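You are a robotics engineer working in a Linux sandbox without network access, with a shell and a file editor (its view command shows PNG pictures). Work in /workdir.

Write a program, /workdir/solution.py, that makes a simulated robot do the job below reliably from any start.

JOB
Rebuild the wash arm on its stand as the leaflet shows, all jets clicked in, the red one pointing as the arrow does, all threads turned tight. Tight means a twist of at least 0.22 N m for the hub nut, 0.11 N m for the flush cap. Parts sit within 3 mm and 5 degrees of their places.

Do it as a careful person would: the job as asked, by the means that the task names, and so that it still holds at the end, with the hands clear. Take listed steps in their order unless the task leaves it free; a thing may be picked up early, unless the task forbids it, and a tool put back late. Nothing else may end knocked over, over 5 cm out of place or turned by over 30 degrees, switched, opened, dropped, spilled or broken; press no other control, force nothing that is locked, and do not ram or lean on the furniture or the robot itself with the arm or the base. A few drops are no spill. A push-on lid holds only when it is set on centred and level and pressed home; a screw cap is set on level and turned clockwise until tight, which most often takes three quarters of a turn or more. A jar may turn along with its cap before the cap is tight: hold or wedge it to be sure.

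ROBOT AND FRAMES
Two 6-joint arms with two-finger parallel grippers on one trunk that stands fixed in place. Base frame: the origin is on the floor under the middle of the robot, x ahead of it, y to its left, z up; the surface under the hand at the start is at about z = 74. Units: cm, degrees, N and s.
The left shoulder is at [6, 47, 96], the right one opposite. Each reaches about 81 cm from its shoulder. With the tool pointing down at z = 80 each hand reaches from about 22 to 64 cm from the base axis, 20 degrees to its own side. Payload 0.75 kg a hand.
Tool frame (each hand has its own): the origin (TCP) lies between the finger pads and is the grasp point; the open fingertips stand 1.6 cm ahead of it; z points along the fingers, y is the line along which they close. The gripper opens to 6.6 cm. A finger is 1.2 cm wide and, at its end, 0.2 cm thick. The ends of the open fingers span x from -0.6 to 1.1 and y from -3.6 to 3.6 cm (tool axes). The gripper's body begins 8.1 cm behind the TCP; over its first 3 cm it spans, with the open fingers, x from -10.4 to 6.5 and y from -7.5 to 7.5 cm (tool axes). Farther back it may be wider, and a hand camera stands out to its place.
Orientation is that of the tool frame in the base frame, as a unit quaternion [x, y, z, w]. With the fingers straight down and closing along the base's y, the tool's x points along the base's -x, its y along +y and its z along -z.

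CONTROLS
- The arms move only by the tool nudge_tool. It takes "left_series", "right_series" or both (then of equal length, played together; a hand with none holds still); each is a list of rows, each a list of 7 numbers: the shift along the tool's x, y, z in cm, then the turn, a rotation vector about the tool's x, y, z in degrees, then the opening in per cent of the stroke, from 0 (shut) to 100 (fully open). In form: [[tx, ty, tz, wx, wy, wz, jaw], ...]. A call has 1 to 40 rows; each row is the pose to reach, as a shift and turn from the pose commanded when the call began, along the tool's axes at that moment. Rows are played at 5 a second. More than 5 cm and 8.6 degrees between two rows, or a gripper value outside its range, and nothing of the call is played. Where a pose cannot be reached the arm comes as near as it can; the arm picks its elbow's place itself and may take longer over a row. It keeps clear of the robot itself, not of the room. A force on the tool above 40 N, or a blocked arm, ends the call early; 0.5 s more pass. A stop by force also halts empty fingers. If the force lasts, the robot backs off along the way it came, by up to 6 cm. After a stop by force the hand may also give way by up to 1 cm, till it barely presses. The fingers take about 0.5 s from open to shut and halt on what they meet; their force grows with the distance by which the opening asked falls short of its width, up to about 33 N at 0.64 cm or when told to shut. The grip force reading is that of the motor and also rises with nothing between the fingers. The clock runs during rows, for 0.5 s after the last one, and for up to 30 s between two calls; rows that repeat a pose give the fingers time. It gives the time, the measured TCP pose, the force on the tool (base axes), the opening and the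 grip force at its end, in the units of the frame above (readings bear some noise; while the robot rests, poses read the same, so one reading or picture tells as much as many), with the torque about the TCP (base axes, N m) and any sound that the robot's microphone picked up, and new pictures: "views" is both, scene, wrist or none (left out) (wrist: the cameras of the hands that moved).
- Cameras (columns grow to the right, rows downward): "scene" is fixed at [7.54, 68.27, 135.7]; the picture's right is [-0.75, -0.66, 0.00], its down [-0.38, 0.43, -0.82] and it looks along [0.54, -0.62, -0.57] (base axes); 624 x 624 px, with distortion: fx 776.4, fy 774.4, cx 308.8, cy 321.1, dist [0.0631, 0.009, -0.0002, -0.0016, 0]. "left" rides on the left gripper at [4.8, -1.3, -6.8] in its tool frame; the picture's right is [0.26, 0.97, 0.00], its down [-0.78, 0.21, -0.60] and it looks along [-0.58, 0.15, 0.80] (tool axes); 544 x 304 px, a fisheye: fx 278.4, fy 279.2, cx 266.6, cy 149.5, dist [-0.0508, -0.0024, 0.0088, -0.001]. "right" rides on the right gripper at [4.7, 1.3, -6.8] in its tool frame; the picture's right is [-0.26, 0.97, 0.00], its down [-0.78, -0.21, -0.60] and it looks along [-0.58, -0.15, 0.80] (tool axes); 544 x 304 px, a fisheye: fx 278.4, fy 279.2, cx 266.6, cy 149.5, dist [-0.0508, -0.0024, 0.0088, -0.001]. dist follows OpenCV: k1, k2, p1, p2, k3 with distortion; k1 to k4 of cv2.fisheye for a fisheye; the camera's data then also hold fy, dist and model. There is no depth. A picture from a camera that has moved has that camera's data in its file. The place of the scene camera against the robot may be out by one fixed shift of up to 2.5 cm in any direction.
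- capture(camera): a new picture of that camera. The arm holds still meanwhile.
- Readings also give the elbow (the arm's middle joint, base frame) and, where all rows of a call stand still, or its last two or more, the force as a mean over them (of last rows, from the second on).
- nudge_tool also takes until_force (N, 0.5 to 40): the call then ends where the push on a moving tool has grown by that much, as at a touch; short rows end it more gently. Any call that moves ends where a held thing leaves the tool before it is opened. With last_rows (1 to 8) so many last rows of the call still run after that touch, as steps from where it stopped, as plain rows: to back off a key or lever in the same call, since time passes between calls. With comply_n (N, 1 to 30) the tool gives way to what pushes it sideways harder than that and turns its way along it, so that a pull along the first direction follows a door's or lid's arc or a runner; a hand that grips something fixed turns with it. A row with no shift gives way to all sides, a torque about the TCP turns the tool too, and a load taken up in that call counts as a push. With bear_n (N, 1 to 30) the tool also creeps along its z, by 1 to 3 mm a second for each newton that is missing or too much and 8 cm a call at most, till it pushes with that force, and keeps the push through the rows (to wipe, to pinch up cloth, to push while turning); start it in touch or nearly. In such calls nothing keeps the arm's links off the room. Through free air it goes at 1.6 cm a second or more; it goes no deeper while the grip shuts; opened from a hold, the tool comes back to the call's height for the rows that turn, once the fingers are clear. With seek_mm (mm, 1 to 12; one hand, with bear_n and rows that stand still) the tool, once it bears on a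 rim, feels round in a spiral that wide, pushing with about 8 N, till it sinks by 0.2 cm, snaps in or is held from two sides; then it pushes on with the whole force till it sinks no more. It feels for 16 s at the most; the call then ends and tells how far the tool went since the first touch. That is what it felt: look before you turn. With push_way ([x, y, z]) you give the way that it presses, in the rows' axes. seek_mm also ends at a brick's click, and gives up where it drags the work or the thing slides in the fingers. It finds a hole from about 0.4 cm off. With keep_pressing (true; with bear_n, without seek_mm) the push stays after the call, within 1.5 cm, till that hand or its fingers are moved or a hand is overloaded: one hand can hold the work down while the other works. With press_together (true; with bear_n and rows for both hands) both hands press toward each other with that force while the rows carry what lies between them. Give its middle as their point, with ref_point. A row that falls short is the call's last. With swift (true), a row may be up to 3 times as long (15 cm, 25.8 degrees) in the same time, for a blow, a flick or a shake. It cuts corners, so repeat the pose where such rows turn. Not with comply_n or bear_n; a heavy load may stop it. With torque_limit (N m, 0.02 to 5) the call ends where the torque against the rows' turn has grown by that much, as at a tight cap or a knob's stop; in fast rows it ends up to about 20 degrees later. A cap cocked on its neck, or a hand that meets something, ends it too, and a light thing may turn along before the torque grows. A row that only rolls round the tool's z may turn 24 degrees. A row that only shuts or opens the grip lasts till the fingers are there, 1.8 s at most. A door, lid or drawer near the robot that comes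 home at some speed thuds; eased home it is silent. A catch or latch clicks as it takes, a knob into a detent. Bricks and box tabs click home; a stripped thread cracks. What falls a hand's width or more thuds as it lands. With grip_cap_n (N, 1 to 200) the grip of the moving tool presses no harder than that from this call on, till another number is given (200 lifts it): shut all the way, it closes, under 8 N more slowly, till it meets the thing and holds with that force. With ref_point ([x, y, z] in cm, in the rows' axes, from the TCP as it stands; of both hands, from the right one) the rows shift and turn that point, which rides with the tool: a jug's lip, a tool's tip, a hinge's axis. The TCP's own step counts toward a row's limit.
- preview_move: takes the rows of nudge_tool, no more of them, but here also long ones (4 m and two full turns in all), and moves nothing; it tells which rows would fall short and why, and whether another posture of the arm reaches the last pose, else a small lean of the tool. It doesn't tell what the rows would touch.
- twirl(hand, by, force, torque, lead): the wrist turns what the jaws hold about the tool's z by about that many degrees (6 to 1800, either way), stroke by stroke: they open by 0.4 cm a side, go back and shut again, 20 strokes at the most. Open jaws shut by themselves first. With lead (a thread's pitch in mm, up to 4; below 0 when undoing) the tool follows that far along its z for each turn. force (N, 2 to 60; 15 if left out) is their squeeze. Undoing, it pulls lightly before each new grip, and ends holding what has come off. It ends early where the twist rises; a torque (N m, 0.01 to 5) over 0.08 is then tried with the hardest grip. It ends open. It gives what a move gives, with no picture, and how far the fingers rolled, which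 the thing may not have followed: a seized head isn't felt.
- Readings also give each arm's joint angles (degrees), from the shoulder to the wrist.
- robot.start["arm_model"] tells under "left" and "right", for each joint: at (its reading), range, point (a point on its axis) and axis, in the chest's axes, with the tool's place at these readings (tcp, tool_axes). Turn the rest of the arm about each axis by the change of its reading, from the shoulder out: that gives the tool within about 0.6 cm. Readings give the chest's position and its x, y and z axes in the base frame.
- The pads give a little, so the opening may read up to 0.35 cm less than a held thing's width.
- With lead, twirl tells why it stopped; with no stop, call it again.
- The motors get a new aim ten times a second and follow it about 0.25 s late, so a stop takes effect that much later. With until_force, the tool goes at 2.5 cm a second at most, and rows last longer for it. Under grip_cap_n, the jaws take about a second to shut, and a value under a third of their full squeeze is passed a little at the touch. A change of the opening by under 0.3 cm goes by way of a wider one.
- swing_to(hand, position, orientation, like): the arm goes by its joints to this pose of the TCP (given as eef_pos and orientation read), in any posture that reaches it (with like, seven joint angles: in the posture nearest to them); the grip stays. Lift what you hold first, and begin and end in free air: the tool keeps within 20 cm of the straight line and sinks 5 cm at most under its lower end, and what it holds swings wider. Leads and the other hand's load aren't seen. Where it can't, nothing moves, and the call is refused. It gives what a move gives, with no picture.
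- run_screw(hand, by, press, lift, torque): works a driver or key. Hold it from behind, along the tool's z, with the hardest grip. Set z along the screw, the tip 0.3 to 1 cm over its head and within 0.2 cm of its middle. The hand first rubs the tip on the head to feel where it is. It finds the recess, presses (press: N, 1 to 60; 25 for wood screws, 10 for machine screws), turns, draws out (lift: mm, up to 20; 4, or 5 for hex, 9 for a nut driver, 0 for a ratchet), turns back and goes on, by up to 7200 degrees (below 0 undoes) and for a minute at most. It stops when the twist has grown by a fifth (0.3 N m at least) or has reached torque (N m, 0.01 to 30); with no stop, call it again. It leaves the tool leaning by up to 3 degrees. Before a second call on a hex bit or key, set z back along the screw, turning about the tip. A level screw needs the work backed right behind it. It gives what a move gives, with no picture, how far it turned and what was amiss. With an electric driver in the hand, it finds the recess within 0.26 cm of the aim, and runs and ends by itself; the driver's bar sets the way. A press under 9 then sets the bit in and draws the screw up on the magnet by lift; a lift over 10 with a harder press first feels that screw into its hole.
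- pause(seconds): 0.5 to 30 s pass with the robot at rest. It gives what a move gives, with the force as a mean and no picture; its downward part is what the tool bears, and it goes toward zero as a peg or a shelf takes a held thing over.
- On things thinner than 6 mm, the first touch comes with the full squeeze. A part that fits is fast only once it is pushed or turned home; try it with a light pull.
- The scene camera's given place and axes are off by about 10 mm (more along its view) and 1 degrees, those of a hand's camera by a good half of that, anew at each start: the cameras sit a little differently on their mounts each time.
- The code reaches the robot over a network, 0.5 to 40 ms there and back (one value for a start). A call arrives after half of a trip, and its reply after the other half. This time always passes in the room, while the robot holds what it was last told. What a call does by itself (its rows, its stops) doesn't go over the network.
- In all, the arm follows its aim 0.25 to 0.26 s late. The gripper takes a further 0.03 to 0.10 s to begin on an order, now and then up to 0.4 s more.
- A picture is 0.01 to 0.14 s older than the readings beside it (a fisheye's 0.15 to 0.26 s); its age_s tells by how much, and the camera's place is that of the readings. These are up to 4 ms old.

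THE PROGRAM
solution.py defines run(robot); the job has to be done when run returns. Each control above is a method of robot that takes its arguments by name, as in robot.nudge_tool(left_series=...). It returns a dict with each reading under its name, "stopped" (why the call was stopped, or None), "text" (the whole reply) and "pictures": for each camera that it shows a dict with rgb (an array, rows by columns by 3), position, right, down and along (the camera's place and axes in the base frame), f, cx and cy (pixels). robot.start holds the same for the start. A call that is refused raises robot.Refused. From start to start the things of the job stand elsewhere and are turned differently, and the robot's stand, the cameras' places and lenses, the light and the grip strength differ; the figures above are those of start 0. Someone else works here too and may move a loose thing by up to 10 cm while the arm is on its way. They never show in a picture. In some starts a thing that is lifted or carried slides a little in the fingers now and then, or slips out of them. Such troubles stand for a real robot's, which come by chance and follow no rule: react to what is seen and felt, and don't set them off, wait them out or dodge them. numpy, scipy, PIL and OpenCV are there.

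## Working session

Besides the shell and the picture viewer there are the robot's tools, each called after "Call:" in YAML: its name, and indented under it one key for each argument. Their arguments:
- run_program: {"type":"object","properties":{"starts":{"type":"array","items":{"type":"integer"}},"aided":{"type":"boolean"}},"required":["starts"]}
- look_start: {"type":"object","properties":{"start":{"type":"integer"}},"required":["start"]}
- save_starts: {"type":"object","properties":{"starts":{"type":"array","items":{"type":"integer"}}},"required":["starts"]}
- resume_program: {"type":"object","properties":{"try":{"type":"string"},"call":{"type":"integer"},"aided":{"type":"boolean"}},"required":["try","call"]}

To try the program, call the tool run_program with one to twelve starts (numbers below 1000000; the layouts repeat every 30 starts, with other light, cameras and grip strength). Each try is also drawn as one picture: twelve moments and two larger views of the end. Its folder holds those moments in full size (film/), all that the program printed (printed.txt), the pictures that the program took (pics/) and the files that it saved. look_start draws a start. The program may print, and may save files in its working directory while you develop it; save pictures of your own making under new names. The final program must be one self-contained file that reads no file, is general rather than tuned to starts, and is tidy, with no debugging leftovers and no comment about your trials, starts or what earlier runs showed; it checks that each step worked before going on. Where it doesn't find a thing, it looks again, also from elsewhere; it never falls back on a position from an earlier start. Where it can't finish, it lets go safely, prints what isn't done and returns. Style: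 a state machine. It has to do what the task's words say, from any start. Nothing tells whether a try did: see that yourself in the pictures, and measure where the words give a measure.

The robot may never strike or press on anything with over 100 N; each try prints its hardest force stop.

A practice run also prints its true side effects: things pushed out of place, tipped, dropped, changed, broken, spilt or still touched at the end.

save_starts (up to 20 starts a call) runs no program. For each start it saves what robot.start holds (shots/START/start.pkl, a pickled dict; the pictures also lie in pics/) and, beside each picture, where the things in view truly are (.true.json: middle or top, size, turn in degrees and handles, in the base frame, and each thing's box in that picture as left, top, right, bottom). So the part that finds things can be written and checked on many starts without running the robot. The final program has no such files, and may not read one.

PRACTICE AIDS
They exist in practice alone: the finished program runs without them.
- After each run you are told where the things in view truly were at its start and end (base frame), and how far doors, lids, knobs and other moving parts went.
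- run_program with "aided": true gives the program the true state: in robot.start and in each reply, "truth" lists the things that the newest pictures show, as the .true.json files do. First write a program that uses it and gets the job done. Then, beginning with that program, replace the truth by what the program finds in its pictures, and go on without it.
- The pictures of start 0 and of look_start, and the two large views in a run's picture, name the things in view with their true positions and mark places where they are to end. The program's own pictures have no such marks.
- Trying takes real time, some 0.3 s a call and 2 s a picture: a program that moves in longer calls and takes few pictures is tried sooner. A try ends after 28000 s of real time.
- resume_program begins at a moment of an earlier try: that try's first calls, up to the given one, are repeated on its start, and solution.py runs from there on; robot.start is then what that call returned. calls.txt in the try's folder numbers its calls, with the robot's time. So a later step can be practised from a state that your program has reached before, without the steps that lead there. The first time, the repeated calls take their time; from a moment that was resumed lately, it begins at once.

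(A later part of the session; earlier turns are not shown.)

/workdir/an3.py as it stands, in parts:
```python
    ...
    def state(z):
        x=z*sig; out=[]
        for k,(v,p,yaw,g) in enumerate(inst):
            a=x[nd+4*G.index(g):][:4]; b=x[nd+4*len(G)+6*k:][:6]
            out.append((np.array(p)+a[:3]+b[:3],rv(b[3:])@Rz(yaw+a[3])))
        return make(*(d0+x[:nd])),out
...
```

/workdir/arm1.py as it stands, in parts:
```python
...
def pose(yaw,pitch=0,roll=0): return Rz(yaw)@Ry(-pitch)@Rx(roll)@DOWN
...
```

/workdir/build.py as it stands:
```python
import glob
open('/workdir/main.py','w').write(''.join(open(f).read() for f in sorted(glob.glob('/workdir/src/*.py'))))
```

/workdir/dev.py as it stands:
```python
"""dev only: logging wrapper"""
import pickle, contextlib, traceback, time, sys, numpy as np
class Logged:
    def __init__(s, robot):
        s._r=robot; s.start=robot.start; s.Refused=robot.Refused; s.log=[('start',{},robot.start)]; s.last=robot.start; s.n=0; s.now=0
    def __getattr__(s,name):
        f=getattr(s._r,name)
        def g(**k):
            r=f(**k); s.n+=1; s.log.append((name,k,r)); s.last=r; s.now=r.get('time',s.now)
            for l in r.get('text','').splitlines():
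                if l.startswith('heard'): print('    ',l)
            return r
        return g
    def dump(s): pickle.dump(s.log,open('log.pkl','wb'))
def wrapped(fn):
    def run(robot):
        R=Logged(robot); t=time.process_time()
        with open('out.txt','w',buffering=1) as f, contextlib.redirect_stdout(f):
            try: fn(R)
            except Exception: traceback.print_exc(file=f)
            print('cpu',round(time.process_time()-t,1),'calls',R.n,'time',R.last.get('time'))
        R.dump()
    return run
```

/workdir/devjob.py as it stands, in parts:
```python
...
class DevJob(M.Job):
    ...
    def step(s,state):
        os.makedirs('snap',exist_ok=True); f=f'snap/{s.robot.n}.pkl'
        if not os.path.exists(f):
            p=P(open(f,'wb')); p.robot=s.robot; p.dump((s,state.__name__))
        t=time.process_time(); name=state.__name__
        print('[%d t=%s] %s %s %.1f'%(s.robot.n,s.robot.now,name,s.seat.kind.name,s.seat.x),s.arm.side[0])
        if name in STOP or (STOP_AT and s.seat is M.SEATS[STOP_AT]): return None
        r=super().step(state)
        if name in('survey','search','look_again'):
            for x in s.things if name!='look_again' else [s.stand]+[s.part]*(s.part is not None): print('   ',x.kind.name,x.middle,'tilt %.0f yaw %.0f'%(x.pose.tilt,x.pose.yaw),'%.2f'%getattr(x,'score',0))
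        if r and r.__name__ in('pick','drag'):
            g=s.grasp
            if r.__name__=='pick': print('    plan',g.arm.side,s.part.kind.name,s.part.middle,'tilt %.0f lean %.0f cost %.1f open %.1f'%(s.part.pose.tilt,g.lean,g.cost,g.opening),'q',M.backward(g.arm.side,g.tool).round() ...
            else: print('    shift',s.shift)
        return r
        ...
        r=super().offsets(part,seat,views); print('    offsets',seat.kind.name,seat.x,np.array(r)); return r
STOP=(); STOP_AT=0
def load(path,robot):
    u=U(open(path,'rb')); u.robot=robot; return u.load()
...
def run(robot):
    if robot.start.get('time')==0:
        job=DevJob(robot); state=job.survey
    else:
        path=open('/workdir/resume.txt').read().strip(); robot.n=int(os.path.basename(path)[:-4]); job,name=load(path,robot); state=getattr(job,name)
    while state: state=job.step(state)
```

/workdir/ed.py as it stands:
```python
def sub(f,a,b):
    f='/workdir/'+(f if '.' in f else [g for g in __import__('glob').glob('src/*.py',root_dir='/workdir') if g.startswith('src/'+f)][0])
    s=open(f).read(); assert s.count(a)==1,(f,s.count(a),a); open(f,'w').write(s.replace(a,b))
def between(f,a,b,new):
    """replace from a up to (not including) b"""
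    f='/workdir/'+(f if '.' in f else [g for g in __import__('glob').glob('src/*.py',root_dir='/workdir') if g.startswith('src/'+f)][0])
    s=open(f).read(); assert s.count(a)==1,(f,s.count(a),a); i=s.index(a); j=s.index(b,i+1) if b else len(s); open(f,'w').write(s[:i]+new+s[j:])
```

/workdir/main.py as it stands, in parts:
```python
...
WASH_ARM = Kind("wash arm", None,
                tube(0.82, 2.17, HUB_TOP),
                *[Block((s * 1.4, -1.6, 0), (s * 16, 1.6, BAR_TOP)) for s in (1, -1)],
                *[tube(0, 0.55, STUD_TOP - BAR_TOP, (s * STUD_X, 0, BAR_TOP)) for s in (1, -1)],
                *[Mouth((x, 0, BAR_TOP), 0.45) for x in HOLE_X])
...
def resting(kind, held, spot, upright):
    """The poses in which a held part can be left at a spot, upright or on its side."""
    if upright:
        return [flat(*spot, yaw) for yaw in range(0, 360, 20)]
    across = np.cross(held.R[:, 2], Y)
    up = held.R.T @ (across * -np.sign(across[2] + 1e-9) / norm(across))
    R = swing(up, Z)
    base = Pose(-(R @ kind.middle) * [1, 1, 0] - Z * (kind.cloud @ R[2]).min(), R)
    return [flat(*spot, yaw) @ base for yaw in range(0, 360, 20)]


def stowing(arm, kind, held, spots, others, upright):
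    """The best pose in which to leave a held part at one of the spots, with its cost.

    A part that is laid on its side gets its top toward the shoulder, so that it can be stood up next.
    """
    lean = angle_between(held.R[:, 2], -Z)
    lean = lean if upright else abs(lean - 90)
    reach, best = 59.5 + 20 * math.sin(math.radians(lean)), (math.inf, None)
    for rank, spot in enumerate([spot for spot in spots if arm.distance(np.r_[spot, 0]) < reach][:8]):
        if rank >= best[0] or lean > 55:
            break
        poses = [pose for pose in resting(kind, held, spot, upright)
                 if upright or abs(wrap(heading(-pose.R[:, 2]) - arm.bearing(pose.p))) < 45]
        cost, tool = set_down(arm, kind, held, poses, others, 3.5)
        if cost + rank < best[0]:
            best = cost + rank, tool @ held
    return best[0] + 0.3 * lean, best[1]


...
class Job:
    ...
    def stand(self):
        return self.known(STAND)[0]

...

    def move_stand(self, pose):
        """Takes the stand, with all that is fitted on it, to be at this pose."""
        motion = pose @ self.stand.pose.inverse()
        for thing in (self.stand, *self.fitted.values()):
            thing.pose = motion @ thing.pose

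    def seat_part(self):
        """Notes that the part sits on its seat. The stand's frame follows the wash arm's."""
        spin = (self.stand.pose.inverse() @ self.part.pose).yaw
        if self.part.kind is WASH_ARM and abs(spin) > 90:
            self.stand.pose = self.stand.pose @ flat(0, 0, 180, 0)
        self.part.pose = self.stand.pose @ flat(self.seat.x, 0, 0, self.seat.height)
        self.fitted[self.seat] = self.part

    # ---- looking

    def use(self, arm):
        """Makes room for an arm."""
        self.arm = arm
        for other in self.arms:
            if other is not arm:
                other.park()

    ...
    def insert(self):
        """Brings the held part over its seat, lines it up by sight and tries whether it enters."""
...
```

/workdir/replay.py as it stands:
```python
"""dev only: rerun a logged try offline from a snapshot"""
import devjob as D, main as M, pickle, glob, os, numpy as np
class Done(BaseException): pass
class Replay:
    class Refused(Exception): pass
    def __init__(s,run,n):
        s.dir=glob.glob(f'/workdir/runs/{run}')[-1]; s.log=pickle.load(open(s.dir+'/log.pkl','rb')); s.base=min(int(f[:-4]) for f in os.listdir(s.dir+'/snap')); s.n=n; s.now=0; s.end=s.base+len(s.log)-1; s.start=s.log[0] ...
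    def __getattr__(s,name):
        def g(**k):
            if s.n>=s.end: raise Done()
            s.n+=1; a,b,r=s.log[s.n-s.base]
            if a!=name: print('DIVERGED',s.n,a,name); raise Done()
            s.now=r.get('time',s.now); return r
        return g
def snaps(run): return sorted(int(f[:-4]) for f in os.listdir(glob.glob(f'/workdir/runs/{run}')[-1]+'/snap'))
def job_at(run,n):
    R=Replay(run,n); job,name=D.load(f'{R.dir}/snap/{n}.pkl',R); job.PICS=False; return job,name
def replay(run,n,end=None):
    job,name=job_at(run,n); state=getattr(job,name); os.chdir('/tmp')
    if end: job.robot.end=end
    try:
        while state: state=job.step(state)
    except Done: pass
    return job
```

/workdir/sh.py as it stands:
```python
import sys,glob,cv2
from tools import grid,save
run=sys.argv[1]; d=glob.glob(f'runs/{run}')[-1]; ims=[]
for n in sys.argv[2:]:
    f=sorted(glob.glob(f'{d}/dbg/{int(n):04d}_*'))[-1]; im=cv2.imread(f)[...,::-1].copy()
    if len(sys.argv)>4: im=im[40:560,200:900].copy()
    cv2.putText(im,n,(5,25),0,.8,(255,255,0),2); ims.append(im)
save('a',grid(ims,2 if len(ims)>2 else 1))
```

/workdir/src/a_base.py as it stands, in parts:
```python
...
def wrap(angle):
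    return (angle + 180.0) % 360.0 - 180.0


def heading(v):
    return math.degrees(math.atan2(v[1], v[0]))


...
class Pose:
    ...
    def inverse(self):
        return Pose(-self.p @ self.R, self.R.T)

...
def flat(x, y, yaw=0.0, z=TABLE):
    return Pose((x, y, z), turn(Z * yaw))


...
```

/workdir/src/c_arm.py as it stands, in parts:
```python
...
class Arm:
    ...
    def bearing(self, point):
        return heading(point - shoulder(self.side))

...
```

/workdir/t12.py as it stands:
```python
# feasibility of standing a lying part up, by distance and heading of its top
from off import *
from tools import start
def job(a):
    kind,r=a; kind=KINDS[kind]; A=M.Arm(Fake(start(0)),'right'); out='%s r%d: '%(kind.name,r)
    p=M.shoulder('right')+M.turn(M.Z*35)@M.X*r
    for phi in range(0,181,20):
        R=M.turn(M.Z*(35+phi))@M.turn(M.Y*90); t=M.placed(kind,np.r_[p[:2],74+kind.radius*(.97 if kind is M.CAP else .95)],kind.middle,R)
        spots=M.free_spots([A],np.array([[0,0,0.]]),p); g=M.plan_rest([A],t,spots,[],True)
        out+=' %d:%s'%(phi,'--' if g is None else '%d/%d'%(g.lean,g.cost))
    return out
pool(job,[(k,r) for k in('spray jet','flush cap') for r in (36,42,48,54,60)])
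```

Call:
run_program:
  starts: [30,32,36]

```text
start 30: the program ran to its end; ended at 627 s after 359 calls; force stops 1, the hardest at 42 N; side effects: none; picture: runs/019_start30/film.png
truly, at the start (base frame, cm): service stand middle [51.3, -6.2, 78.7], turned -89.0 degrees; bearing bush middle [63.8, 39.0, 76.0], turned -30.0 degrees; wash arm middle [57.5, 24.0, 77.1], turned 0.0 degrees; thrust washer middle [43.8, 36.6, 75.2], turned 54.0 degrees; hub nut middle [52.6, 39.4, 75.5], turned -23.0 degrees; flush cap middle [62.2, -23.3, 75.9], turned 132.0 degrees; flush cap middle [39.1, -8.2, 75.1], turned -34.0 degrees; spray jet middle [51.4, -22.3, 76.2], turned -136.0 degrees; spray jet middle [58.7, 0.8, 75.4], turned 151.0 degrees; spray jet middle [52.6, -30.8, 76.2], turned -141.0 degrees; spray jet middle [60.0, -35.8, 76.2], turned 38.0 degrees; spray jet middle [41.1, 2.9, 75.4], turned 17.0 degrees; drive jet middle [37.3, -1.5, 75.4], turned -27.0 degrees; jet board middle [52.0, -31.0, 74.9], turned -90.0 degrees
truly, at the end (base frame, cm): service stand middle [27.5, -3.7, 78.7], turned -83.0 degrees; wash arm middle [19.3, -3.1, 75.7], turned -93.0 degrees; hub nut middle [52.6, 39.4, 75.5], turned -23.0 degrees; flush cap middle [62.2, -23.3, 75.9], turned 132.0 degrees; flush cap middle [33.2, 17.8, 75.1], turned -35.0 degrees; spray jet middle [51.4, -22.3, 76.2], turned -136.0 degrees; spray jet middle [58.7, 0.8, 75.4], turned 151.0 degrees; spray jet middle [52.6, -30.8, 76.2], turned -141.0 degrees; spray jet middle [60.0, -35.8, 76.2], turned 38.0 degrees; spray jet middle [33.4, 26.7, 75.5], turned 24.0 degrees; drive jet middle [32.9, -27.5, 75.4], turned 0.0 degrees; jet board middle [52.0, -31.0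, 74.9], turned -90.0 degrees; arm board middle [57.6, 29.0, 74.7], turned -90.0 degrees

start 32: the program ran to its end; ended at 403 s after 228 calls; force stops 1, the hardest at 43 N; side effects: none; picture: runs/019_start32/film.png
truly, at the start (base frame, cm): service stand middle [50.9, -4.8, 78.7], turned 41.0 degrees; bearing bush middle [35.3, 0.1, 75.5], turned -165.0 degrees; wash arm middle [58.4, 19.6, 76.9], turned -19.0 degrees; thrust washer middle [42.2, 22.1, 75.2], turned 8.0 degrees; hub nut middle [39.8, 33.9, 75.0], turned -60.0 degrees; flush cap middle [65.1, -45.2, 75.1], turned 3.0 degrees; flush cap middle [62.4, -18.8, 75.1], turned 53.0 degrees; spray jet middle [38.1, -33.3, 75.4], turned 60.0 degrees; spray jet middle [48.4, -55.2, 75.4], turned 1.0 degrees; spray jet middle [48.4, -28.3, 75.4], turned -165.0 degrees; spray jet middle [62.5, -23.4, 75.4], turned -29.0 degrees; spray jet middle [41.9, -19.4, 75.4], turned -112.0 degrees; drive jet middle [42.5, -26.7, 75.4], turned 68.0 degrees; jet board middle [52.0, -41.0, 74.9], turned -90.0 degrees; arm board middle [57.0, 19.0, 74.7], turned -90.0 degrees
truly, at the end (base frame, cm): service stand middle [34.8, -2.6, 78.7], turned 52.0 degrees; bearing bush middle [34.8, -2.6, 78.9], turned -134.0 degrees; wash arm middle [34.8, -2.7, 80.0], turned -128.0 degrees; thrust washer middle [39.2, -9.7, 74.4], turned -38.0 degrees; hub nut middle [39.8, 33.9, 75.0], turned -60.0 degrees; flush cap middle [65.1, -45.2, 75.1], turned 3.0 degrees; flush cap middle [62.4, -18.8, 75.1], turned 53.0 degrees; spray jet middle [38.1, -33.3, 75.4], turned 60.0 degrees; spray jet middle [48.4, -55.2, 75.4], turned 1.0 degrees; spray jet middle [48.4, -28.3, 75.4], turned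 -165.0 degrees; spray jet middle [62.5, -23.4, 75.4], turned -29.0 degrees; spray jet middle [41.9, -19.4, 75.4], turned -112.0 degrees; drive jet middle [42.5, -26.7, 75.4], turned 68.0 degrees; jet board middle [52.0, -41.0, 74.9], turned -90.0 degrees; folded teal t-shirt middle [47.4, 77.6, 76.9], turned -89.0 degrees; folded teal t-shirt middle [49.1, 78.1, 74.9], turned -91.0 degrees

start 36: the program ran to its end; ended at 810 s after 469 calls; force stops 0; side effects: none; picture: runs/019_start36/film.png
truly, at the start (base frame, cm): service stand middle [41.7, 1.8, 78.7], turned -68.0 degrees; bearing bush middle [59.8, 1.2, 75.5], turned 66.0 degrees; wash arm middle [57.3, 30.5, 77.1], turned 4.0 degrees; thrust washer middle [54.5, 16.4, 74.4], turned -32.0 degrees; hub nut middle [60.3, 15.1, 75.0], turned 169.0 degrees; flush cap middle [58.6, -16.9, 75.1], turned 116.0 degrees; flush cap middle [59.2, -24.6, 75.9], turned 24.0 degrees; spray jet middle [59.6, -9.6, 75.4], turned -51.0 degrees; spray jet middle [35.4, -25.0, 75.4], turned 13.0 degrees; spray jet middle [41.3, -17.8, 75.4], turned -81.0 degrees; spray jet middle [57.8, -43.2, 75.4], turned 117.0 degrees; spray jet middle [64.8, 5.3, 75.4], turned 16.0 degrees; drive jet middle [36.3, -14.9, 75.4], turned -128.0 degrees; jet board middle [52.0, -31.0, 74.9], turned -90.0 degrees; arm board middle [56.7, 33.6, 74.7], turned -92.0 degrees
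truly, at the end (base frame, cm): service stand middle [30.7, -3.4, 78.7], turned -67.0 degrees; bearing bush middle [30.7, -3.4, 78.9], turned 52.0 degrees; wash arm middle [30.7, -3.3, 80.0], turned -67.0 degrees; thrust washer middle [30.8, -3.4, 81.5], turned -70.0 degrees; hub nut middle [60.3, 15.1, 75.0], turned 169.0 degrees; flush cap middle [58.6, -16.9, 75.1], turned 116.0 degrees; flush cap middle [59.2, -24.6, 75.9], turned 24.0 degrees; spray jet middle [59.6, -9.6, 75.4], turned -51.0 degrees; spray jet middle [35.4, -25.0, 75.4], turned 13.0 degrees; spray jet middle [41.3, -17.8, 75.4], turned -81.0 degrees; spray jet middle [57.8, -43.2, 75.4], turned 117.0 degrees; spray jet middle [64.8, 5.3, 75.4], turned 16.0 degrees; drive jet middle [28.0, -23.1, 75.4], turned 0.0 degrees; jet board middle [52.0, -31.0, 74.9], turned -90.0 degrees; arm board middle [56.7, 33.6, 74.7], turned -92.0 degrees
```

```bash
cd /workdir
cut -c1-150 runs/019_start30/out.txt | grep -v "choose\|recover" | sed -n '/ drag /,$p' | head -120
```

```text
[143 t=267.3] drag bearing bush 0.0 l
    #147 stand 0.18 d [-0.01  0.01 -0.03] z 74.00 dyaw 0.0 tilt 0.0
bearing bush, drag: the stand isn't where it was
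    grip 6.60 -> 6.58 [51.12 -5.63 84.22] 
[150 t=283.7] look_again bearing bush 0.0 r
    inspect 3
    stand [50.53  3.53 78.6 ] tilt 0 yaw -87 0.60
    stand [50.53  3.53 78.6 ] tilt 0 yaw -87 0.60
[159 t=297.9] plan_clearing bearing bush 0.0 r
    plan left flush cap [32.5  10.5  75.03] tilt 0 lean 0 cost 1.6 open 4.3 q [ -54.   37.   95.    0.   48. -114.] put_down True cpu 3.5
[159 t=297.9] pick bearing bush 0.0 r
    #163 part 0.70/0.77 d [0.16 0.21 0.08] tilt 0.1
    land n2 miss [ 0.08 -0.01  0.04]
    #168 part 0.67/0.73 d [-0.04 -0.03 -0.01] tilt 0.1
    sink miss [ 0.02 -0.16  0.06]
    grip 0.00 -> 2.50 [32.81 11.1  76.18] 
    #173 held 0.60 [0.49 0.02 2.15] d [0.02 0.02 0.04] [-1.   0.5  0. ]
[173 t=325.0] put_down bearing bush 0.0 l
    #176 held 0.64 [0.47 0.02 2.3 ] d [-0.02 -0.01  0.15] [ 0.3 -0.2 -0. ]
    land n1 miss [-0.14  0.   -0.1 ]
    sink miss [-0.05 -0.1  -0.3 ]
    grip 3.62 -> 3.61 [33.   18.07 76.39] 
[181 t=338.4] plan_clearing bearing bush 0.0 l
    plan left spray jet [41.5  13.5  75.37] tilt 0 lean 0 cost 0.5 open 3.2 q [-43.  42.  83.   0.  54. -43.] put_down True cpu 3.6
[181 t=338.4] pick bearing bush 0.0 l
    #184 part 0.63/0.66 d [ 0.28 -0.04  0.03] tilt 0.1
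    land n4 miss [ 0.01 -0.06  0.08]
    #191 part 0.58/0.65 d [ 0.01 -0.03  0.08] tilt 0.5
    sink miss [ 0.13 -0.18  0.09]
    grip 0.00 -> 1.45 [42.08 13.49 76.71] 
    #196 held 0.55 [ 0.37 -0.01  2.59] d [ 0.08 -0.01 -0.01] [ 0.5  0.7 -0. ]
[196 t=362.0] put_down bearing bush 0.0 l
    #199 held 0.62 [ 0.39 -0.04  2.52] d [ 0.02 -0.02 -0.07] [ 0.3 -0.5 -0. ]
    land n2 miss [0.02 0.02 0.02]
    sink miss [-0.02  0.03 -0.37]
    grip 2.54 -> 2.55 [32.94 26.92 76.71] 
    shift [-23.  -8.   0.]
[205 t=376.2] drag bearing bush 0.0 l
    #208 stand 0.58 d [-0.03  0.02  0.07] z 74.10 dyaw 0.1 tilt 0.3
    land n2 miss [ 0.05 -0.04  0.04]
    #213 stand 0.59 d [-0.    0.03 -0.  ] z 74.10 dyaw -0.0 tilt 0.4
    sink miss [-0.02  0.02  0.02]
    grip 0.00 -> 3.96 [50.52  3.47 77.39] 
    grip 5.62 -> 5.66 [28.02 -4.54 77.74] 
[232 t=414.6] look_again bearing bush 0.0 l
    inspect 3
    stand [27.84 -4.65 78.6 ] tilt 0 yaw -84 0.60
    stand [27.84 -4.65 78.6 ] tilt 0 yaw -84 0.60
[242 t=434.6] look_again bearing bush 0.0 r
    inspect 2
    stand [27.84 -4.65 78.6 ] tilt 0 yaw -84 0.60
    bearing bush [63.18 39.58 75.76] tilt 22 yaw 5 0.76
[249 t=452.3] plan_fitting bearing bush 0.0 l
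    plan left bearing bush [63.18 39.58 75.76] tilt 22 lean 0 cost 9.6 open 3.3 q [  0.  60.  50. -23.  72.  93.] insert  cpu 1.1
[249 t=452.3] pick bearing bush 0.0 l
    #252 part 0.61/0.61 d [ 0.07 -0.06  0.03] tilt 23.4
    land n2 miss [0.06 0.02 0.14]
    #257 part 0.62/0.62 d [-0.04  0.13  0.09] tilt 23.1
    land n2 miss [ 0.01 -0.05 -0.06]
    #261 part 0.61/0.61 d [ 0.   -0.01  0.01] tilt 23.3
    sink miss [ 0.12 -0.01 -0.01]
    grip 0.00 -> 1.48 [63.14 39.93 77.3 ] 
    #266 held 0.60 [0.42 0.01 2.86] d [ 0.12  0.01 -0.01] [-0.3  0.7  0. ]
[266 t=478.0] insert bearing bush 0.0 l
    #269 held 0.58 [0.41 0.   2.94] d [-0.01 -0.    0.08] [ 0.1  0.4 -0. ]
    #269 stand 0.71 d [ 0.01  0.01 -0.06] z 73.97 dyaw 0.3 tilt 0.2
    land n4 miss [-0.05 -0.03 -0.08]
    #276 held 0.55 [0.4  0.01 2.98] d [-0.01  0.01  0.04] [0.  0.2 0. ]
    #276 stand 0.70 d [ 0.05 -0.03  0.03] z 74.01 dyaw -0.1 tilt 0.1
    land n1 miss [0.01 0.   0.04]
    #279 held 0.56 [0.4  0.01 2.98] d [0. 0. 0.] [-0.   0.1 -0. ]
    #279 stand 0.70 d [-0.04 -0.01  0.02] z 74.03 dyaw 0.1 tilt 0.2
    sink miss [-0.07 -0.05 -0.02]
[280 t=498.0] lower bearing bush 0.0 l
    grip 2.56 -> 2.59 [27.61 -4.87 80.19] 
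[283 t=504.2] check bearing bush 0.0 l
    #286 stand 0.66 d [ 0.04  0.01 -0.  ] z 74.03 dyaw -0.1 tilt 0.3
    offsets bearing bush 0 [ 0.05  0.03  1.1  -0.08  0.61]
[286 t=507.4] plan_fitting wash arm 0.0 l
    plan left wash arm [56.99 24.41 76.96] tilt 1 lean 0 cost 1.6 open 6.0 q [-23.  55.  56.  -1.  69. -23.] insert  cpu 0.6
[286 t=507.4] pick wash arm 0.0 l
    #290 part 0.67/0.67 d [-0.03  0.02 -0.03] tilt 1.1
    land n3 miss [-0.03  0.01 -0.05]
    #296 part 0.58/0.58 d [-0.03  0.   -0.01] tilt 0.6
    sink miss [ 0.07 -0.08  0.05]
    grip 0.00 -> 4.37 [57.36 24.39 77.77] 
    #301 held 0.53 [ 0.49 -0.01  2.47] d [ 0.07 -0.01 -0.03] [ 0.7 -0.3  0.1]
[301 t=532.9] insert wash arm 0.0 l
    play {} stopped in row 10 (left hand): the held thing left the tool; the commanded pose is now the measured one q6 -24 Tz -0.02 w 0.00 [54.09 21.3
wash arm, insert: the left arm was stopped: stopped in row 10 (left hand): the held thing left the tool; the commanded pose is now the measured one
    grip 1.00 -> 1.02 [54.26 21.27 90.55] 
[305 t=540.1] look_again wash arm 0.0 l
    inspect 2
    stand [27.9  -4.68 78.59] tilt 0 yaw -83 0.60
    wash arm [56.79 24.5  76.93] tilt 0 yaw 8 0.70
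[311 t=550.5] plan_fitting wash arm 0.0 l
    plan left wash arm [56.79 24.5  76.93] tilt 0 lean 0 cost 0.8 open 6.0 q [-24.  54.  57.   0.  69. -32.] insert  cpu 0.6
[311 t=550.5] pick wash arm 0.0 l
    #314 part 0.67/0.67 d [ 0.02  0.04 -0.  ] tilt 1.2
    land n4 miss [-0.01  0.02 -0.21]
    #321 part 0.61/0.61 d [-0.06 -0.02  0.  ] tilt 0.3
    sink miss [-0.05 -0.03 -0.1 ]
    grip 0.00 -> 4.36 [57.15 24.58 77.86] 
    #326 held 0.52 [ 0.45 -0.01  2.58] d [ 0.03 -0.01  0.01] [ 0.7 -0.2  0.2]
[326 t=571.1] insert wash arm 0.0 l
    #329 held 0.49 [0.48 0.   2.56] d [ 0.04  0.01 -0.02] [-0.4  0.   0.1]
    #329 stand 0.62 d [-0.08 -0.03 -0.03] z 74.00 dyaw -0.3 tilt 1.0
    land n4 miss [-0.03 -0.06  0.03]
    #336 held 0.49 [0.49 0.01 2.55] d [ 0.    0.   -0.01] [-0.1  0.   0. ]
    #336 stand 0.54 d [-0.04  0.09 -0.02] z 73.98 dyaw 0.4 tilt 3.2
    land n3 miss [ 0.   -0.03  0.08]
    #341 held 0.48 [0.49 0.01 2.55] d [ 0.  0. -0.] [-0.  0. -0.]
    #341 stand 0.53 d [-0.   -0.11 -0.04] z 73.94 dyaw 0.1 tilt 9.9
    land n4 miss [ 0.01 -0.03  0.19]
    #347 held 0.48 [0.49 0.01 2.55] d [-0.  0.  0.] [-0. -0. -0.]
    #347 stand 0.44 d [-0.32  0.09 -0.68] z 73.26 dyaw 2.6 tilt 30.6
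    land n4 miss [ 0.3  -0.71  1.82]
    #353 held 0.57 [0.4  0.01 2.55] d [-0.09 -0.   -0.01] [-0.1 -1.7 -0.2]
    #353 stand 0.40 d [ 0.13 -0.1  -3.91] z 69.35 dyaw 37.1 tilt 76.8
    play {} stopped in row 6 (left hand): the force on the tool passed its limit at 42 N (the readings are from after the stop); the commanded pose is
```

```bash
cd /workdir && cut -c1-150 runs/019_start32/out.txt | grep -v "choose\|recover" | sed -n '/insert wash/,$p' | head -50; echo =======;  cut -c1-150 runs/019_start36/out.txt | grep -v "choose\|recover" | sed -n '/insert wash/,$p' | head -110
```

```text
[181 t=321.7] insert wash arm 0.0 l
    #184 held 0.59 [ 0.66 -0.03  2.82] d [ 0.04 -0.04 -0.05] [ 0.7  0.2 -0.1]
    #184 stand 0.58 d [-0.09  0.09 -0.1 ] z 74.01 dyaw 0.4 tilt 0.2
    land n3 miss [-0.   -0.03  0.08]
    #190 held 0.60 [ 0.66 -0.04  2.82] d [-0.   -0.01  0.  ] [ 0.2 -0.   0. ]
    #190 stand 0.55 d [-0.15 -0.15 -0.02] z 73.99 dyaw 0.0 tilt 0.6
    land n1 miss [-0.05 -0.02 -0.07]
    #193 held 0.60 [ 0.66 -0.04  2.81] d [ 0.01 -0.   -0.01] [-0.   0.1 -0. ]
    #193 stand 0.62 d [ 0.11 -0.04  0.01] z 73.99 dyaw -0.8 tilt 1.3
    land n1 miss [ 0.    0.03 -0.  ]
    #196 held 0.60 [ 0.66 -0.04  2.81] d [ 0.    0.   -0.01] [-0.1  0.  -0. ]
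    #196 stand 0.57 d [ 0.07  0.02 -0.  ] z 73.99 dyaw 0.0 tilt 4.2
    sink miss [0.03 0.12 0.01]
[197 t=344.0] lower wash arm 0.0 l
    grip 5.34 -> 5.39 [33.84 -3.27 81.2 ] 
[200 t=349.8] check wash arm 0.0 l
    #203 stand 0.54 d [0.07 0.15 0.03] z 74.03 dyaw 0.7 tilt 13.2
    offsets wash arm 0 [ 0.11 -0.17 18.59  0.34  0.74]
[203 t=353.1] plan_fitting thrust washer 0.0 l
    plan left thrust washer [41.59 21.95 75.  ] tilt 0 lean 0 cost 7.0 open 4.7 q [ -35.   34.  100.   -0.   46. -124.] insert  cpu 5.2
[203 t=353.1] pick thrust washer 0.0 l
    #206 part 0.63/0.72 d [-0.01  0.    0.07] tilt 0.1
    land n2 miss [ 0.02 -0.04  0.04]
    #211 part 0.56/0.66 d [ 0.02 -0.03  0.08] tilt 0.5
    sink miss [ 0.01 -0.19  0.04]
    grip 0.00 -> 2.94 [41.62 22.35 76.51] 
    #216 held 0.61 [ 0.53 -0.    1.7 ] d [ 0.09 -0.   -0.01] [-0.1 -0.9 -0. ]
[216 t=379.8] insert thrust washer 0.0 l
    #219 held 0.57 [0.56 0.01 1.63] d [ 0.03  0.01 -0.07] [1.  2.6 0. ]
    #219 stand 0.53 d [-0.   -0.05 -1.21] z 72.82 dyaw 2.9 tilt 40.0
    play {} stopped in row 6 (left hand): the force on the tool passed its limit at 43 N (the readings are from after the stop); the commanded pose is
thrust washer, insert: the left arm was stopped: stopped in row 6 (left hand): the force on the tool passed its limit at 43 N (the readings are from a
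[223 t=391.8] insert thrust washer 0.0 l
thrust washer, insert: the thrust washer can't be fitted as it is held
[225 t=394.2] insert thrust washer 0.0 l
thrust washer, insert: the thrust washer can't be fitted as it is held
[227 t=396.6] insert thrust washer 0.0 l
thrust washer, insert: the thrust washer can't be fitted as it is held
[227 t=396.6] give_up thrust washer 0.0 l
Not done: thrust washer, hub nut, flush cap, flush cap, spray jet, spray jet, spray jet, spray jet, spray jet, drive jet
[227 t=396.6] finish thrust washer 0.0 l
     heard: thud
cpu 59.8 calls 228 time 402.5
=======
[195 t=355.5] insert wash arm 0.0 l
    #198 held 0.50 [ 0.3  -0.01  2.38] d [ 0.04 -0.03 -0.03] [1.2 0.1 0.1]
    #198 stand 0.50 d [ 0.12  0.2  -0.01] z 74.12 dyaw -2.0 tilt 0.1
    land n4 miss [ 0.08  0.07 -0.06]
    #205 held 0.49 [ 0.3  -0.02  2.38] d [ 0.   -0.01 -0.01] [ 0.2  0.1 -0. ]
    #205 stand 0.55 d [-0.03  0.06  0.08] z 74.20 dyaw 1.4 tilt 0.2
    land n4 miss [ 0.15  0.17 -0.12]
    #211 held 0.50 [ 0.31 -0.03  2.36] d [ 0.01 -0.01 -0.01] [ 0.1  0.1 -0. ]
    #211 stand 0.53 d [-0.03  0.01  0.01] z 74.21 dyaw 0.1 tilt 0.3
    land n4 miss [ 0.04  0.05 -0.06]
    #217 held 0.49 [ 0.3  -0.02  2.38] d [-0.01  0.01  0.02] [-0.3 -0.1  0. ]
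    #217 stand 0.51 d [-0.02  0.   -0.04] z 74.17 dyaw -0.1 tilt 0.4
    sink miss [ 0.05 -0.01 -0.12]
[218 t=391.5] lower wash arm 0.0 l
    grip 5.34 -> 5.37 [30.62 -3.5  80.67] 
[221 t=397.3] check wash arm 0.0 l
    #224 stand 0.53 d [-0.05 -0.12 -0.08] z 74.09 dyaw 0.6 tilt 1.1
    offsets wash arm 0 [ 0.11  0.    1.62 -0.18  0.61]
[224 t=400.4] plan_fitting thrust washer 0.0 l
    plan left thrust washer [54.31 16.51 74.34] tilt 0 lean 0 cost 6.0 open 4.7 q [-32.  59.  52.   0.  69. 158.] insert  cpu 3.4
[224 t=400.4] pick thrust washer 0.0 l
    #227 part 0.65/0.72 d [0.   0.06 0.09] tilt 0.6
    land n1 miss [ 0.06 -0.02 -0.02]
    #231 part 0.56/0.69 d [ 0.03 -0.02 -0.04] tilt 1.1
    sink miss [ 0.15 -0.13  0.03]
    grip 0.00 -> 2.98 [53.83 16.74 75.75] 
    #236 held 0.68 [0.55 0.   1.65] d [ 0.04  0.   -0.08] [ 0.9 -0.1  0. ]
[236 t=422.3] insert thrust washer 0.0 l
    #239 held 0.72 [ 0.58 -0.    1.6 ] d [ 0.02 -0.01 -0.04] [-0.2  1.5 -0. ]
    #239 stand 0.58 d [ 0.07  0.01 -0.02] z 74.07 dyaw 0.2 tilt 3.6
    land n4 miss [ 0.02  0.09 -0.09]
    #246 held 0.66 [ 0.58 -0.01  1.6 ] d [ 0.01 -0.   -0.  ] [ 0.  -0.2 -0. ]
    #246 stand 0.68 d [-0.04 -0.04 -0.14] z 73.93 dyaw 0.1 tilt 11.2
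    sink miss [-0.12 -0.04  0.18]
[247 t=438.0] lower thrust washer 0.0 l
    grip 4.04 -> 4.10 [30.3  -3.08 82.84] 
[250 t=442.0] check thrust washer 0.0 l
    #253 stand 0.60 d [-0.13 -0.1  -1.06] z 72.86 dyaw 2.9 tilt 34.3
    offsets thrust washer 0 [ 0.31 -1.51 46.88 17.36  0.52]
thrust washer, check: the thrust washer doesn't sit
    grip 5.10 -> 5.08 [30.34 -3.01 88.17] 
[256 t=450.2] look_again thrust washer 0.0 l
    inspect 2
    inspect 3
    stand [30.43 -3.39 77.69] tilt 34 yaw -64 0.58
    thrust washer [30.39 -3.5  80.04] tilt 34 yaw -64 0.79
[271 t=478.7] search thrust washer 0.0 l
thrust washer, search: the stand or the thrust washer is nowhere to be seen
    stand [30.43 -3.39 77.69] tilt 34 yaw -64 0.58
    arm board [56.45 33.78 74.59] tilt 0 yaw -2 0.54
    jet board [ 51.98 -30.98  74.83] tilt 0 yaw 0 0.59
    wash arm [30.41 -3.44 78.73] tilt 34 yaw -64 0.65
    bearing bush [30.43 -3.4  77.9 ] tilt 34 yaw -64 0.78
    hub nut [60.13 15.29 74.93] tilt 0 yaw 4 0.88
    flush cap [ 58.59 -16.9   75.02] tilt 0 yaw 3 0.90
    flush cap [ 59.27 -24.56  75.68] tilt 0 yaw -18 0.86
    spray jet [ 41.23 -17.81  75.37] tilt 0 yaw -23 0.74
    spray jet [59.54 -9.53 75.38] tilt 0 yaw -21 0.72
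    spray jet [64.69  5.43 75.38] tilt 0 yaw 1 0.71
    spray jet [ 57.88 -43.21  75.37] tilt 0 yaw -4 0.70
    spray jet [ 35.33 -25.05  75.36] tilt 0 yaw -23 0.70
    drive jet [ 27.96 -22.72  75.33] tilt 0 yaw 0 0.81
    grip 6.60 -> 6.61 [ 46.22 -32.1   94.4 ] 
[337 t=584.0] search thrust washer 0.0 r
thrust washer, search: the stand or the thrust washer is nowhere to be seen
    stand [30.43 -3.39 77.69] tilt 34 yaw -64 0.58
    arm board [56.45 33.78 74.59] tilt 0 yaw -2 0.54
    jet board [ 51.98 -30.98  74.83] tilt 0 yaw 0 0.59
    wash arm [30.41 -3.44 78.73] tilt 34 yaw -64 0.65
    bearing bush [30.43 -3.4  77.9 ] tilt 34 yaw -64 0.78
    hub nut [60.14 15.3  74.94] tilt 0 yaw 1 0.89
    flush cap [ 58.59 -16.91  75.02] tilt 0 yaw -3 0.89
    flush cap [ 59.27 -24.56  75.68] tilt 0 yaw -15 0.85
    spray jet [ 41.23 -17.81  75.37] tilt 0 yaw 33 0.74
    spray jet [59.54 -9.55 75.38] tilt 0 yaw -0 0.72
    spray jet [64.69  5.43 75.37] tilt 0 yaw -13 0.71
    spray jet [ 35.35 -25.06  75.36] tilt 0 yaw -22 0.70
    spray jet [ 57.88 -43.21  75.37] tilt 0 yaw 3 0.69
    drive jet [ 27.95 -22.72  75.32] tilt 0 yaw 2 0.80
    grip 6.60 -> 6.61 [ 45.99 -31.89  94.69] 
[404 t=695.7] search thrust washer 0.0 r
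thrust washer, search: the stand or the thrust washer is nowhere to be seen
    stand [30.43 -3.39 77.69] tilt 34 yaw -64 0.58
    arm board [56.45 33.78 74.59] tilt 0 yaw -2 0.54
    jet board [ 51.98 -30.98  74.83] tilt 0 yaw 0 0.59
    wash arm [30.41 -3.44 78.73] tilt 34 yaw -64 0.65
    bearing bush [30.43 -3.4  77.9 ] tilt 34 yaw -64 0.78
    hub nut [60.13 15.3  74.94] tilt 0 yaw 6 0.88
    flush cap [ 58.59 -16.89  75.02] tilt 0 yaw 5 0.90
    flush cap [ 59.26 -24.56  75.68] tilt 0 yaw -12 0.85
    spray jet [ 41.22 -17.82  75.37] tilt 0 yaw -24 0.74
    spray jet [59.55 -9.53 75.38] tilt 0 yaw 1 0.72
    spray jet [64.7   5.44 75.38] tilt 0 yaw -1 0.70
    spray jet [ 35.35 -25.06  75.37] tilt 0 yaw -19 0.70
    spray jet [ 57.88 -43.22  75.38] tilt 0 yaw 7 0.69
    drive jet [ 27.96 -22.72  75.32] tilt 0 yaw 1 0.80
[468 t=794.0] give_up thrust washer 0.0 r
Not done: thrust washer, hub nut, flush cap, flush cap, spray jet, spray jet, spray jet, spray jet, spray jet, drive jet
[468 t=794.0] finish thrust washer 0.0 r
cpu 88.1 calls 469 time 809.7
```

```bash
cd /workdir && python3 - <<'EOF'
from ed import *
between('h','    def move_stand(','    def seat_part(','''    def move_stand(self, pose):
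        """Takes the stand, with all that is fitted on it, to be at this pose."""
        self.stand.pose = pose
        for seat, part in self.fitted.items():
            part.pose = pose @ flat(seat.x, 0, 0, seat.height)

''')
between('h','''        spin = (self.stand.pose.inverse() @ self.part.pose).yaw
''','    # ---- looking','''        reverse = self.part.kind is WASH_ARM and abs(wrap(self.part.pose.yaw - self.stand.pose.yaw)) > 90
        self.fitted[self.seat] = self.part
        self.move_stand(flat(*self.stand.pose.p[:2], self.stand.pose.yaw + 180 * reverse))

''')
sub('g','''    A part that is laid on its side gets its top toward the shoulder, so that it can be stood up next.
''','''    A part that is laid on its side is laid across the arm's reach, so that it can be stood up next.
''')
sub('g','''if upright or abs(wrap(heading(-pose.R[:, 2]) - arm.bearing(pose.p))) < 45]''','''if upright or 105 < abs(wrap(heading(pose.R[:, 2]) - arm.bearing(pose.p))) < 130]''')
sub('g','''    return [flat(*spot, yaw) @ base for yaw in range(0, 360, 20)]''','''    return [flat(*spot, yaw) @ base for yaw in range(0, 360, 10)]''')
between('devjob.py',"        path=open('/workdir/resume.txt')","    while state:","""        import glob
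        k=key(robot.start); L=[(np.abs(np.array(l.split()[1:],float)-k).sum(),-i,f[:-5]+l.split()[0]+'.pkl') for i,f in enumerate(sorted(glob.glob('/workdir/runs/*/snap/index'))) for l in open(f)]
        d,_,path=min(L); print('resume',path,d); robot.n=int(os.path.basename(path)[:-4]); job,name=load(path,robot); state=getattr(job,name)
""")
sub('devjob.py',"p.dump((s,state.__name__))","p.dump((s,state.__name__)); open('snap/index','a').write(' '.join(map(str,[s.robot.n,*key(getattr(s.robot,'last',None) or s.robot.start)]))+'\\n')")
sub('devjob.py',"STOP=(); ","""def key(r):
    if 'left_eef_pos' in r: return np.r_[r['left_eef_pos'],r['right_eef_pos'],r['left_gripper_width'],r['right_gripper_width'],r['time']/100]
    p=list(r['pictures'].values())[0]; return np.r_[p['position'],p['along'],p['rgb'][::8,::8].mean((0,1))/100]
STOP=(); """)
sub('replay.py',"s.start=s.log[0][2]","s.start=s.last=s.log[0][2]")
EOF
python3 build.py; python3 - <<'EOF'
import sys; sys.path.insert(0,'/workdir')
from replay import *
for run in ('019_start30','019_start32','019_start36'):
    R=Replay(run,0); open(R.dir+'/snap/index','w').write(''.join(' '.join(map(str,[n,*D.key(R.log[n][2])]))+'\n' for n in snaps(run)))
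EOF
head -c 600 runs/019_start36/calls.txt; grep -n "^ *22[34]" runs/019_start36/calls.txt
```

```text
1 3.4 s nudge_tool
2 5.1 s nudge_tool
3 10.8 s nudge_tool
4 11.8 s pause
5 11.8 s capture
6 14.6 s nudge_tool
7 15.6 s pause
8 15.6 s capture
9 17.6 s nudge_tool
10 18.6 s pause
11 18.6 s capture
12 20.5 s nudge_tool
13 21.5 s pause
14 21.6 s capture
15 25.1 s nudge_tool
16 26.1 s pause
17 26.1 s capture
18 29.5 s nudge_tool
19 30.5 s pause
20 30.5 s capture
21 33.4 s nudge_tool
22 34.5 s pause
23 34.5 s capture
24 36.6 s nudge_tool
25 37.6 s pause
26 37.6 s capture
27 39.4 s nudge_tool
28 40.4 s pause
29 40.4 s capture
30 44.1 s nudge_tool
31 45.2 s pause
32 45.2 s capture
33 52.3 s nudge_too223:223 400.4 s pause
224:224 400.5 s captureTraceback (most recent call last):
  File "<stdin>", line 4, in <module>
  File "/workdir/replay.py", line 15, in snaps
    def snaps(run): return sorted(int(f[:-4]) for f in os.listdir(glob.glob(f'/workdir/runs/{run}')[-1]+'/snap'))
                           ~~~~~~^^^^^^^^^^^^^^^^^^^^^^^^^^^^^^^^^^^^^^^^^^^^^^^^^^^^^^^^^^^^^^^^^^^^^^^^^^^^^^^^
  File "/workdir/replay.py", line 15, in <genexpr>
    def snaps(run): return sorted(int(f[:-4]) for f in os.listdir(glob.glob(f'/workdir/runs/{run}')[-1]+'/snap'))
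                                  ~~~^^^^^^^^
ValueError: invalid literal for int() with base 10: 'i'
```

Call:
resume_program:
  try: "019_start36"
  call: 224

```text
start 36: the program ran to its end; ended at 400 s after 0 calls; force stops 0; side effects: none; picture: runs/020_start36/film.png
truly, at the start (base frame, cm): service stand middle [41.7, 1.8, 78.7], turned -68.0 degrees; bearing bush middle [59.8, 1.2, 75.5], turned 66.0 degrees; wash arm middle [57.3, 30.5, 77.1], turned 4.0 degrees; thrust washer middle [54.5, 16.4, 74.4], turned -32.0 degrees; hub nut middle [60.3, 15.1, 75.0], turned 169.0 degrees; flush cap middle [58.6, -16.9, 75.1], turned 116.0 degrees; flush cap middle [59.2, -24.6, 75.9], turned 24.0 degrees; spray jet middle [59.6, -9.6, 75.4], turned -51.0 degrees; spray jet middle [35.4, -25.0, 75.4], turned 13.0 degrees; spray jet middle [41.3, -17.8, 75.4], turned -81.0 degrees; spray jet middle [57.8, -43.2, 75.4], turned 117.0 degrees; spray jet middle [64.8, 5.3, 75.4], turned 16.0 degrees; drive jet middle [36.3, -14.9, 75.4], turned -128.0 degrees; jet board middle [52.0, -31.0, 74.9], turned -90.0 degrees; arm board middle [56.7, 33.6, 74.7], turned -92.0 degrees
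truly, at the end (base frame, cm): service stand middle [30.7, -3.4, 78.7], turned -67.0 degrees; bearing bush middle [30.7, -3.4, 78.9], turned 52.0 degrees; wash arm middle [30.7, -3.3, 80.0], turned -67.0 degrees; thrust washer middle [54.5, 16.4, 74.4], turned -32.0 degrees; hub nut middle [60.3, 15.1, 75.0], turned 169.0 degrees; flush cap middle [58.6, -16.9, 75.1], turned 116.0 degrees; flush cap middle [59.2, -24.6, 75.9], turned 24.0 degrees; spray jet middle [59.6, -9.6, 75.4], turned -51.0 degrees; spray jet middle [35.4, -25.0, 75.4], turned 13.0 degrees; spray jet middle [41.3, -17.8, 75.4], turned -81.0 degrees; spray jet middle [57.8, -43.2, 75.4], turned 117.0 degrees; spray jet middle [64.8, 5.3, 75.4], turned 16.0 degrees; drive jet middle [28.0, -23.1, 75.4], turned 0.0 degrees; jet board middle [52.0, -31.0, 74.9], turned -90.0 degrees
```

```bash
cd /workdir; d=$(ls -d runs/* | tail -1); echo $d; cut -c1-150 $d/out.txt | grep -v "choose\|recover" | head -170
```

```text
runs/020_start36
Traceback (most recent call last):
  File "/workdir/dev.py", line 19, in run
    try: fn(R)
         ~~^^^
  File "/workdir/devjob.py", line 95, in run
    d,_,path=min(L); print('resume',path,d); robot.n=int(os.path.basename(path)[:-4]); job,name=load(path,robot); state=getattr(job,name)
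             ~~~^^^
ValueError: min() iterable argument is empty
cpu 0.0 calls 0 time 400.5
```

```bash
cd /workdir && sed -i "s/for f in os.listdir(s.dir+'\/snap'))/for f in os.listdir(s.dir+'\/snap') if f!='index')/; s/\[-1\]+'\/snap'))$/[-1]+'\/snap') if f!='index')/" replay.py && python3 - <<'EOF'
import sys; sys.path.insert(0,'/workdir')
from replay import *
for run in ('019_start30','019_start32','019_start36'):
    R=Replay(run,0); t=''.join(' '.join(map(str,[n,*D.key(R.log[n][2])]))+'\n' for n in snaps(run)); open(R.dir+'/snap/index','w').write(t)
EOF
wc -l runs/019*/snap/index
```

```text
  30 runs/019_start30/snap/index
  19 runs/019_start32/snap/index
  27 runs/019_start36/snap/index
  76 total
```

Call:
resume_program:
  try: "019_start36"
  call: 224

```text
start 36: the program ran to its end; ended at 801 s after 222 calls; force stops 0; side effects: none; picture: runs/021_start36/film.png
truly, at the start (base frame, cm): service stand middle [41.7, 1.8, 78.7], turned -68.0 degrees; bearing bush middle [59.8, 1.2, 75.5], turned 66.0 degrees; wash arm middle [57.3, 30.5, 77.1], turned 4.0 degrees; thrust washer middle [54.5, 16.4, 74.4], turned -32.0 degrees; hub nut middle [60.3, 15.1, 75.0], turned 169.0 degrees; flush cap middle [58.6, -16.9, 75.1], turned 116.0 degrees; flush cap middle [59.2, -24.6, 75.9], turned 24.0 degrees; spray jet middle [59.6, -9.6, 75.4], turned -51.0 degrees; spray jet middle [35.4, -25.0, 75.4], turned 13.0 degrees; spray jet middle [41.3, -17.8, 75.4], turned -81.0 degrees; spray jet middle [57.8, -43.2, 75.4], turned 117.0 degrees; spray jet middle [64.8, 5.3, 75.4], turned 16.0 degrees; drive jet middle [36.3, -14.9, 75.4], turned -128.0 degrees; jet board middle [52.0, -31.0, 74.9], turned -90.0 degrees; arm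 board middle [56.7, 33.6, 74.7], turned -92.0 degrees
truly, at the end (base frame, cm): service stand middle [30.7, -3.4, 78.7], turned -67.0 degrees; bearing bush middle [30.7, -3.4, 78.9], turned 52.0 degrees; wash arm middle [30.7, -3.3, 80.0], turned -67.0 degrees; thrust washer middle [54.5, 16.4, 74.4], turned -32.0 degrees; hub nut middle [60.3, 15.1, 75.0], turned 169.0 degrees; flush cap middle [58.6, -16.9, 75.1], turned 116.0 degrees; flush cap middle [59.2, -24.6, 75.9], turned 24.0 degrees; spray jet middle [59.6, -9.6, 75.4], turned -51.0 degrees; spray jet middle [35.4, -25.0, 75.4], turned 13.0 degrees; spray jet middle [41.3, -17.8, 75.4], turned -81.0 degrees; spray jet middle [57.8, -43.2, 75.4], turned 117.0 degrees; spray jet middle [64.8, 5.3, 75.4], turned 16.0 degrees; drive jet middle [28.0, -23.1, 75.4], turned 0.0 degrees; jet board middle [52.0, -31.0, 74.9], turned -90.0 degrees; arm board middle [56.7, 33.6, 74.7], turned -92.0 degrees
```

```bash
cd /workdir; d=$(ls -d runs/* | tail -1); echo $d; cut -c1-150 $d/out.txt | grep -v "choose\|recover" | head -170
```

```text
runs/021_start36
resume /workdir/runs/019_start36/snap/218.pkl 1.850000000000012
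[218 t=0] lower wash arm 0.0 l
wash arm, lower: the wash arm sticks on the spindle
    grip 1.00 -> 0.99 [30.76 -4.65 86.07] 
[227 t=425.5] look_again wash arm 0.0 l
    inspect 2
    inspect 3
    stand [30.56 -3.2  78.73] tilt 0 yaw -68 0.58
    wash arm [30.51 -3.28 85.54] tilt 0 yaw -68 0.65
[242 t=451.4] search wash arm 0.0 l
wash arm, search: the stand or the wash arm is nowhere to be seen
    stand [30.56 -3.2  78.73] tilt 0 yaw -68 0.58
    arm board [56.45 33.78 74.59] tilt 0 yaw -2 0.54
    jet board [ 51.98 -30.98  74.83] tilt 0 yaw 0 0.59
    bearing bush [30.56 -3.2  78.98] tilt 0 yaw -68 0.78
    hub nut [60.13 15.31 74.94] tilt 0 yaw -8 0.88
    thrust washer [54.31 16.51 74.34] tilt 0 yaw 10 0.79
    flush cap [ 58.59 -16.9   75.02] tilt 0 yaw 6 0.91
    flush cap [ 59.27 -24.57  75.68] tilt 0 yaw -9 0.86
    spray jet [ 41.23 -17.82  75.36] tilt 0 yaw -0 0.75
    spray jet [59.55 -9.53 75.37] tilt 0 yaw -15 0.73
    spray jet [ 57.88 -43.22  75.37] tilt 0 yaw 1 0.70
    spray jet [64.69  5.42 75.37] tilt 0 yaw -7 0.70
    spray jet [ 35.35 -25.06  75.36] tilt 0 yaw -20 0.69
    drive jet [ 27.97 -22.73  75.33] tilt 0 yaw 1 0.80
    grip 6.60 -> 6.60 [ 45.91 -32.11  94.32] 
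[308 t=563.1] search wash arm 0.0 r
wash arm, search: the stand or the wash arm is nowhere to be seen
    stand [30.56 -3.2  78.73] tilt 0 yaw -68 0.58
    arm board [56.45 33.78 74.59] tilt 0 yaw -2 0.54
    jet board [ 51.98 -30.98  74.83] tilt 0 yaw 0 0.59
    bearing bush [30.56 -3.2  78.98] tilt 0 yaw -68 0.78
    hub nut [60.11 15.29 74.95] tilt 0 yaw 15 0.88
    thrust washer [54.3  16.49 74.34] tilt 0 yaw -24 0.80
    flush cap [ 58.58 -16.89  75.03] tilt 0 yaw -22 0.91
    flush cap [ 59.26 -24.55  75.68] tilt 0 yaw 27 0.86
    spray jet [ 41.22 -17.81  75.37] tilt 0 yaw 14 0.74
    spray jet [59.54 -9.53 75.38] tilt 0 yaw -4 0.72
    spray jet [ 35.34 -25.04  75.36] tilt 0 yaw -20 0.71
    spray jet [64.68  5.43 75.39] tilt 0 yaw 13 0.70
    spray jet [ 57.89 -43.2   75.37] tilt 0 yaw 5 0.69
    drive jet [ 27.95 -22.72  75.33] tilt 0 yaw 1 0.80
    grip 6.60 -> 6.60 [ 45.79 -31.92  94.36] 
[375 t=681.1] search wash arm 0.0 r
wash arm, search: the stand or the wash arm is nowhere to be seen
    stand [30.56 -3.2  78.73] tilt 0 yaw -68 0.58
    arm board [56.45 33.78 74.59] tilt 0 yaw -2 0.54
    jet board [ 51.98 -30.98  74.83] tilt 0 yaw 0 0.59
    bearing bush [30.56 -3.2  78.98] tilt 0 yaw -68 0.78
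    hub nut [60.13 15.29 74.94] tilt 0 yaw -1 0.89
    thrust washer [54.3  16.49 74.34] tilt 0 yaw -14 0.81
    flush cap [ 58.59 -16.9   75.02] tilt 0 yaw 2 0.89
    flush cap [ 59.28 -24.56  75.68] tilt 0 yaw -6 0.85
    spray jet [ 41.23 -17.81  75.37] tilt 0 yaw -19 0.74
    spray jet [59.55 -9.54 75.38] tilt 0 yaw 19 0.72
    spray jet [64.69  5.42 75.38] tilt 0 yaw -4 0.70
    spray jet [ 35.35 -25.04  75.36] tilt 0 yaw -30 0.69
    spray jet [ 57.87 -43.21  75.37] tilt 0 yaw -7 0.69
    drive jet [ 27.95 -22.71  75.32] tilt 0 yaw 1 0.80
[439 t=780.1] give_up wash arm 0.0 r
Not done: wash arm, thrust washer, hub nut, flush cap, flush cap, spray jet, spray jet, spray jet, spray jet, spray jet, drive jet
[439 t=780.1] finish wash arm 0.0 r
cpu 47.7 calls 440 time 801.4
```

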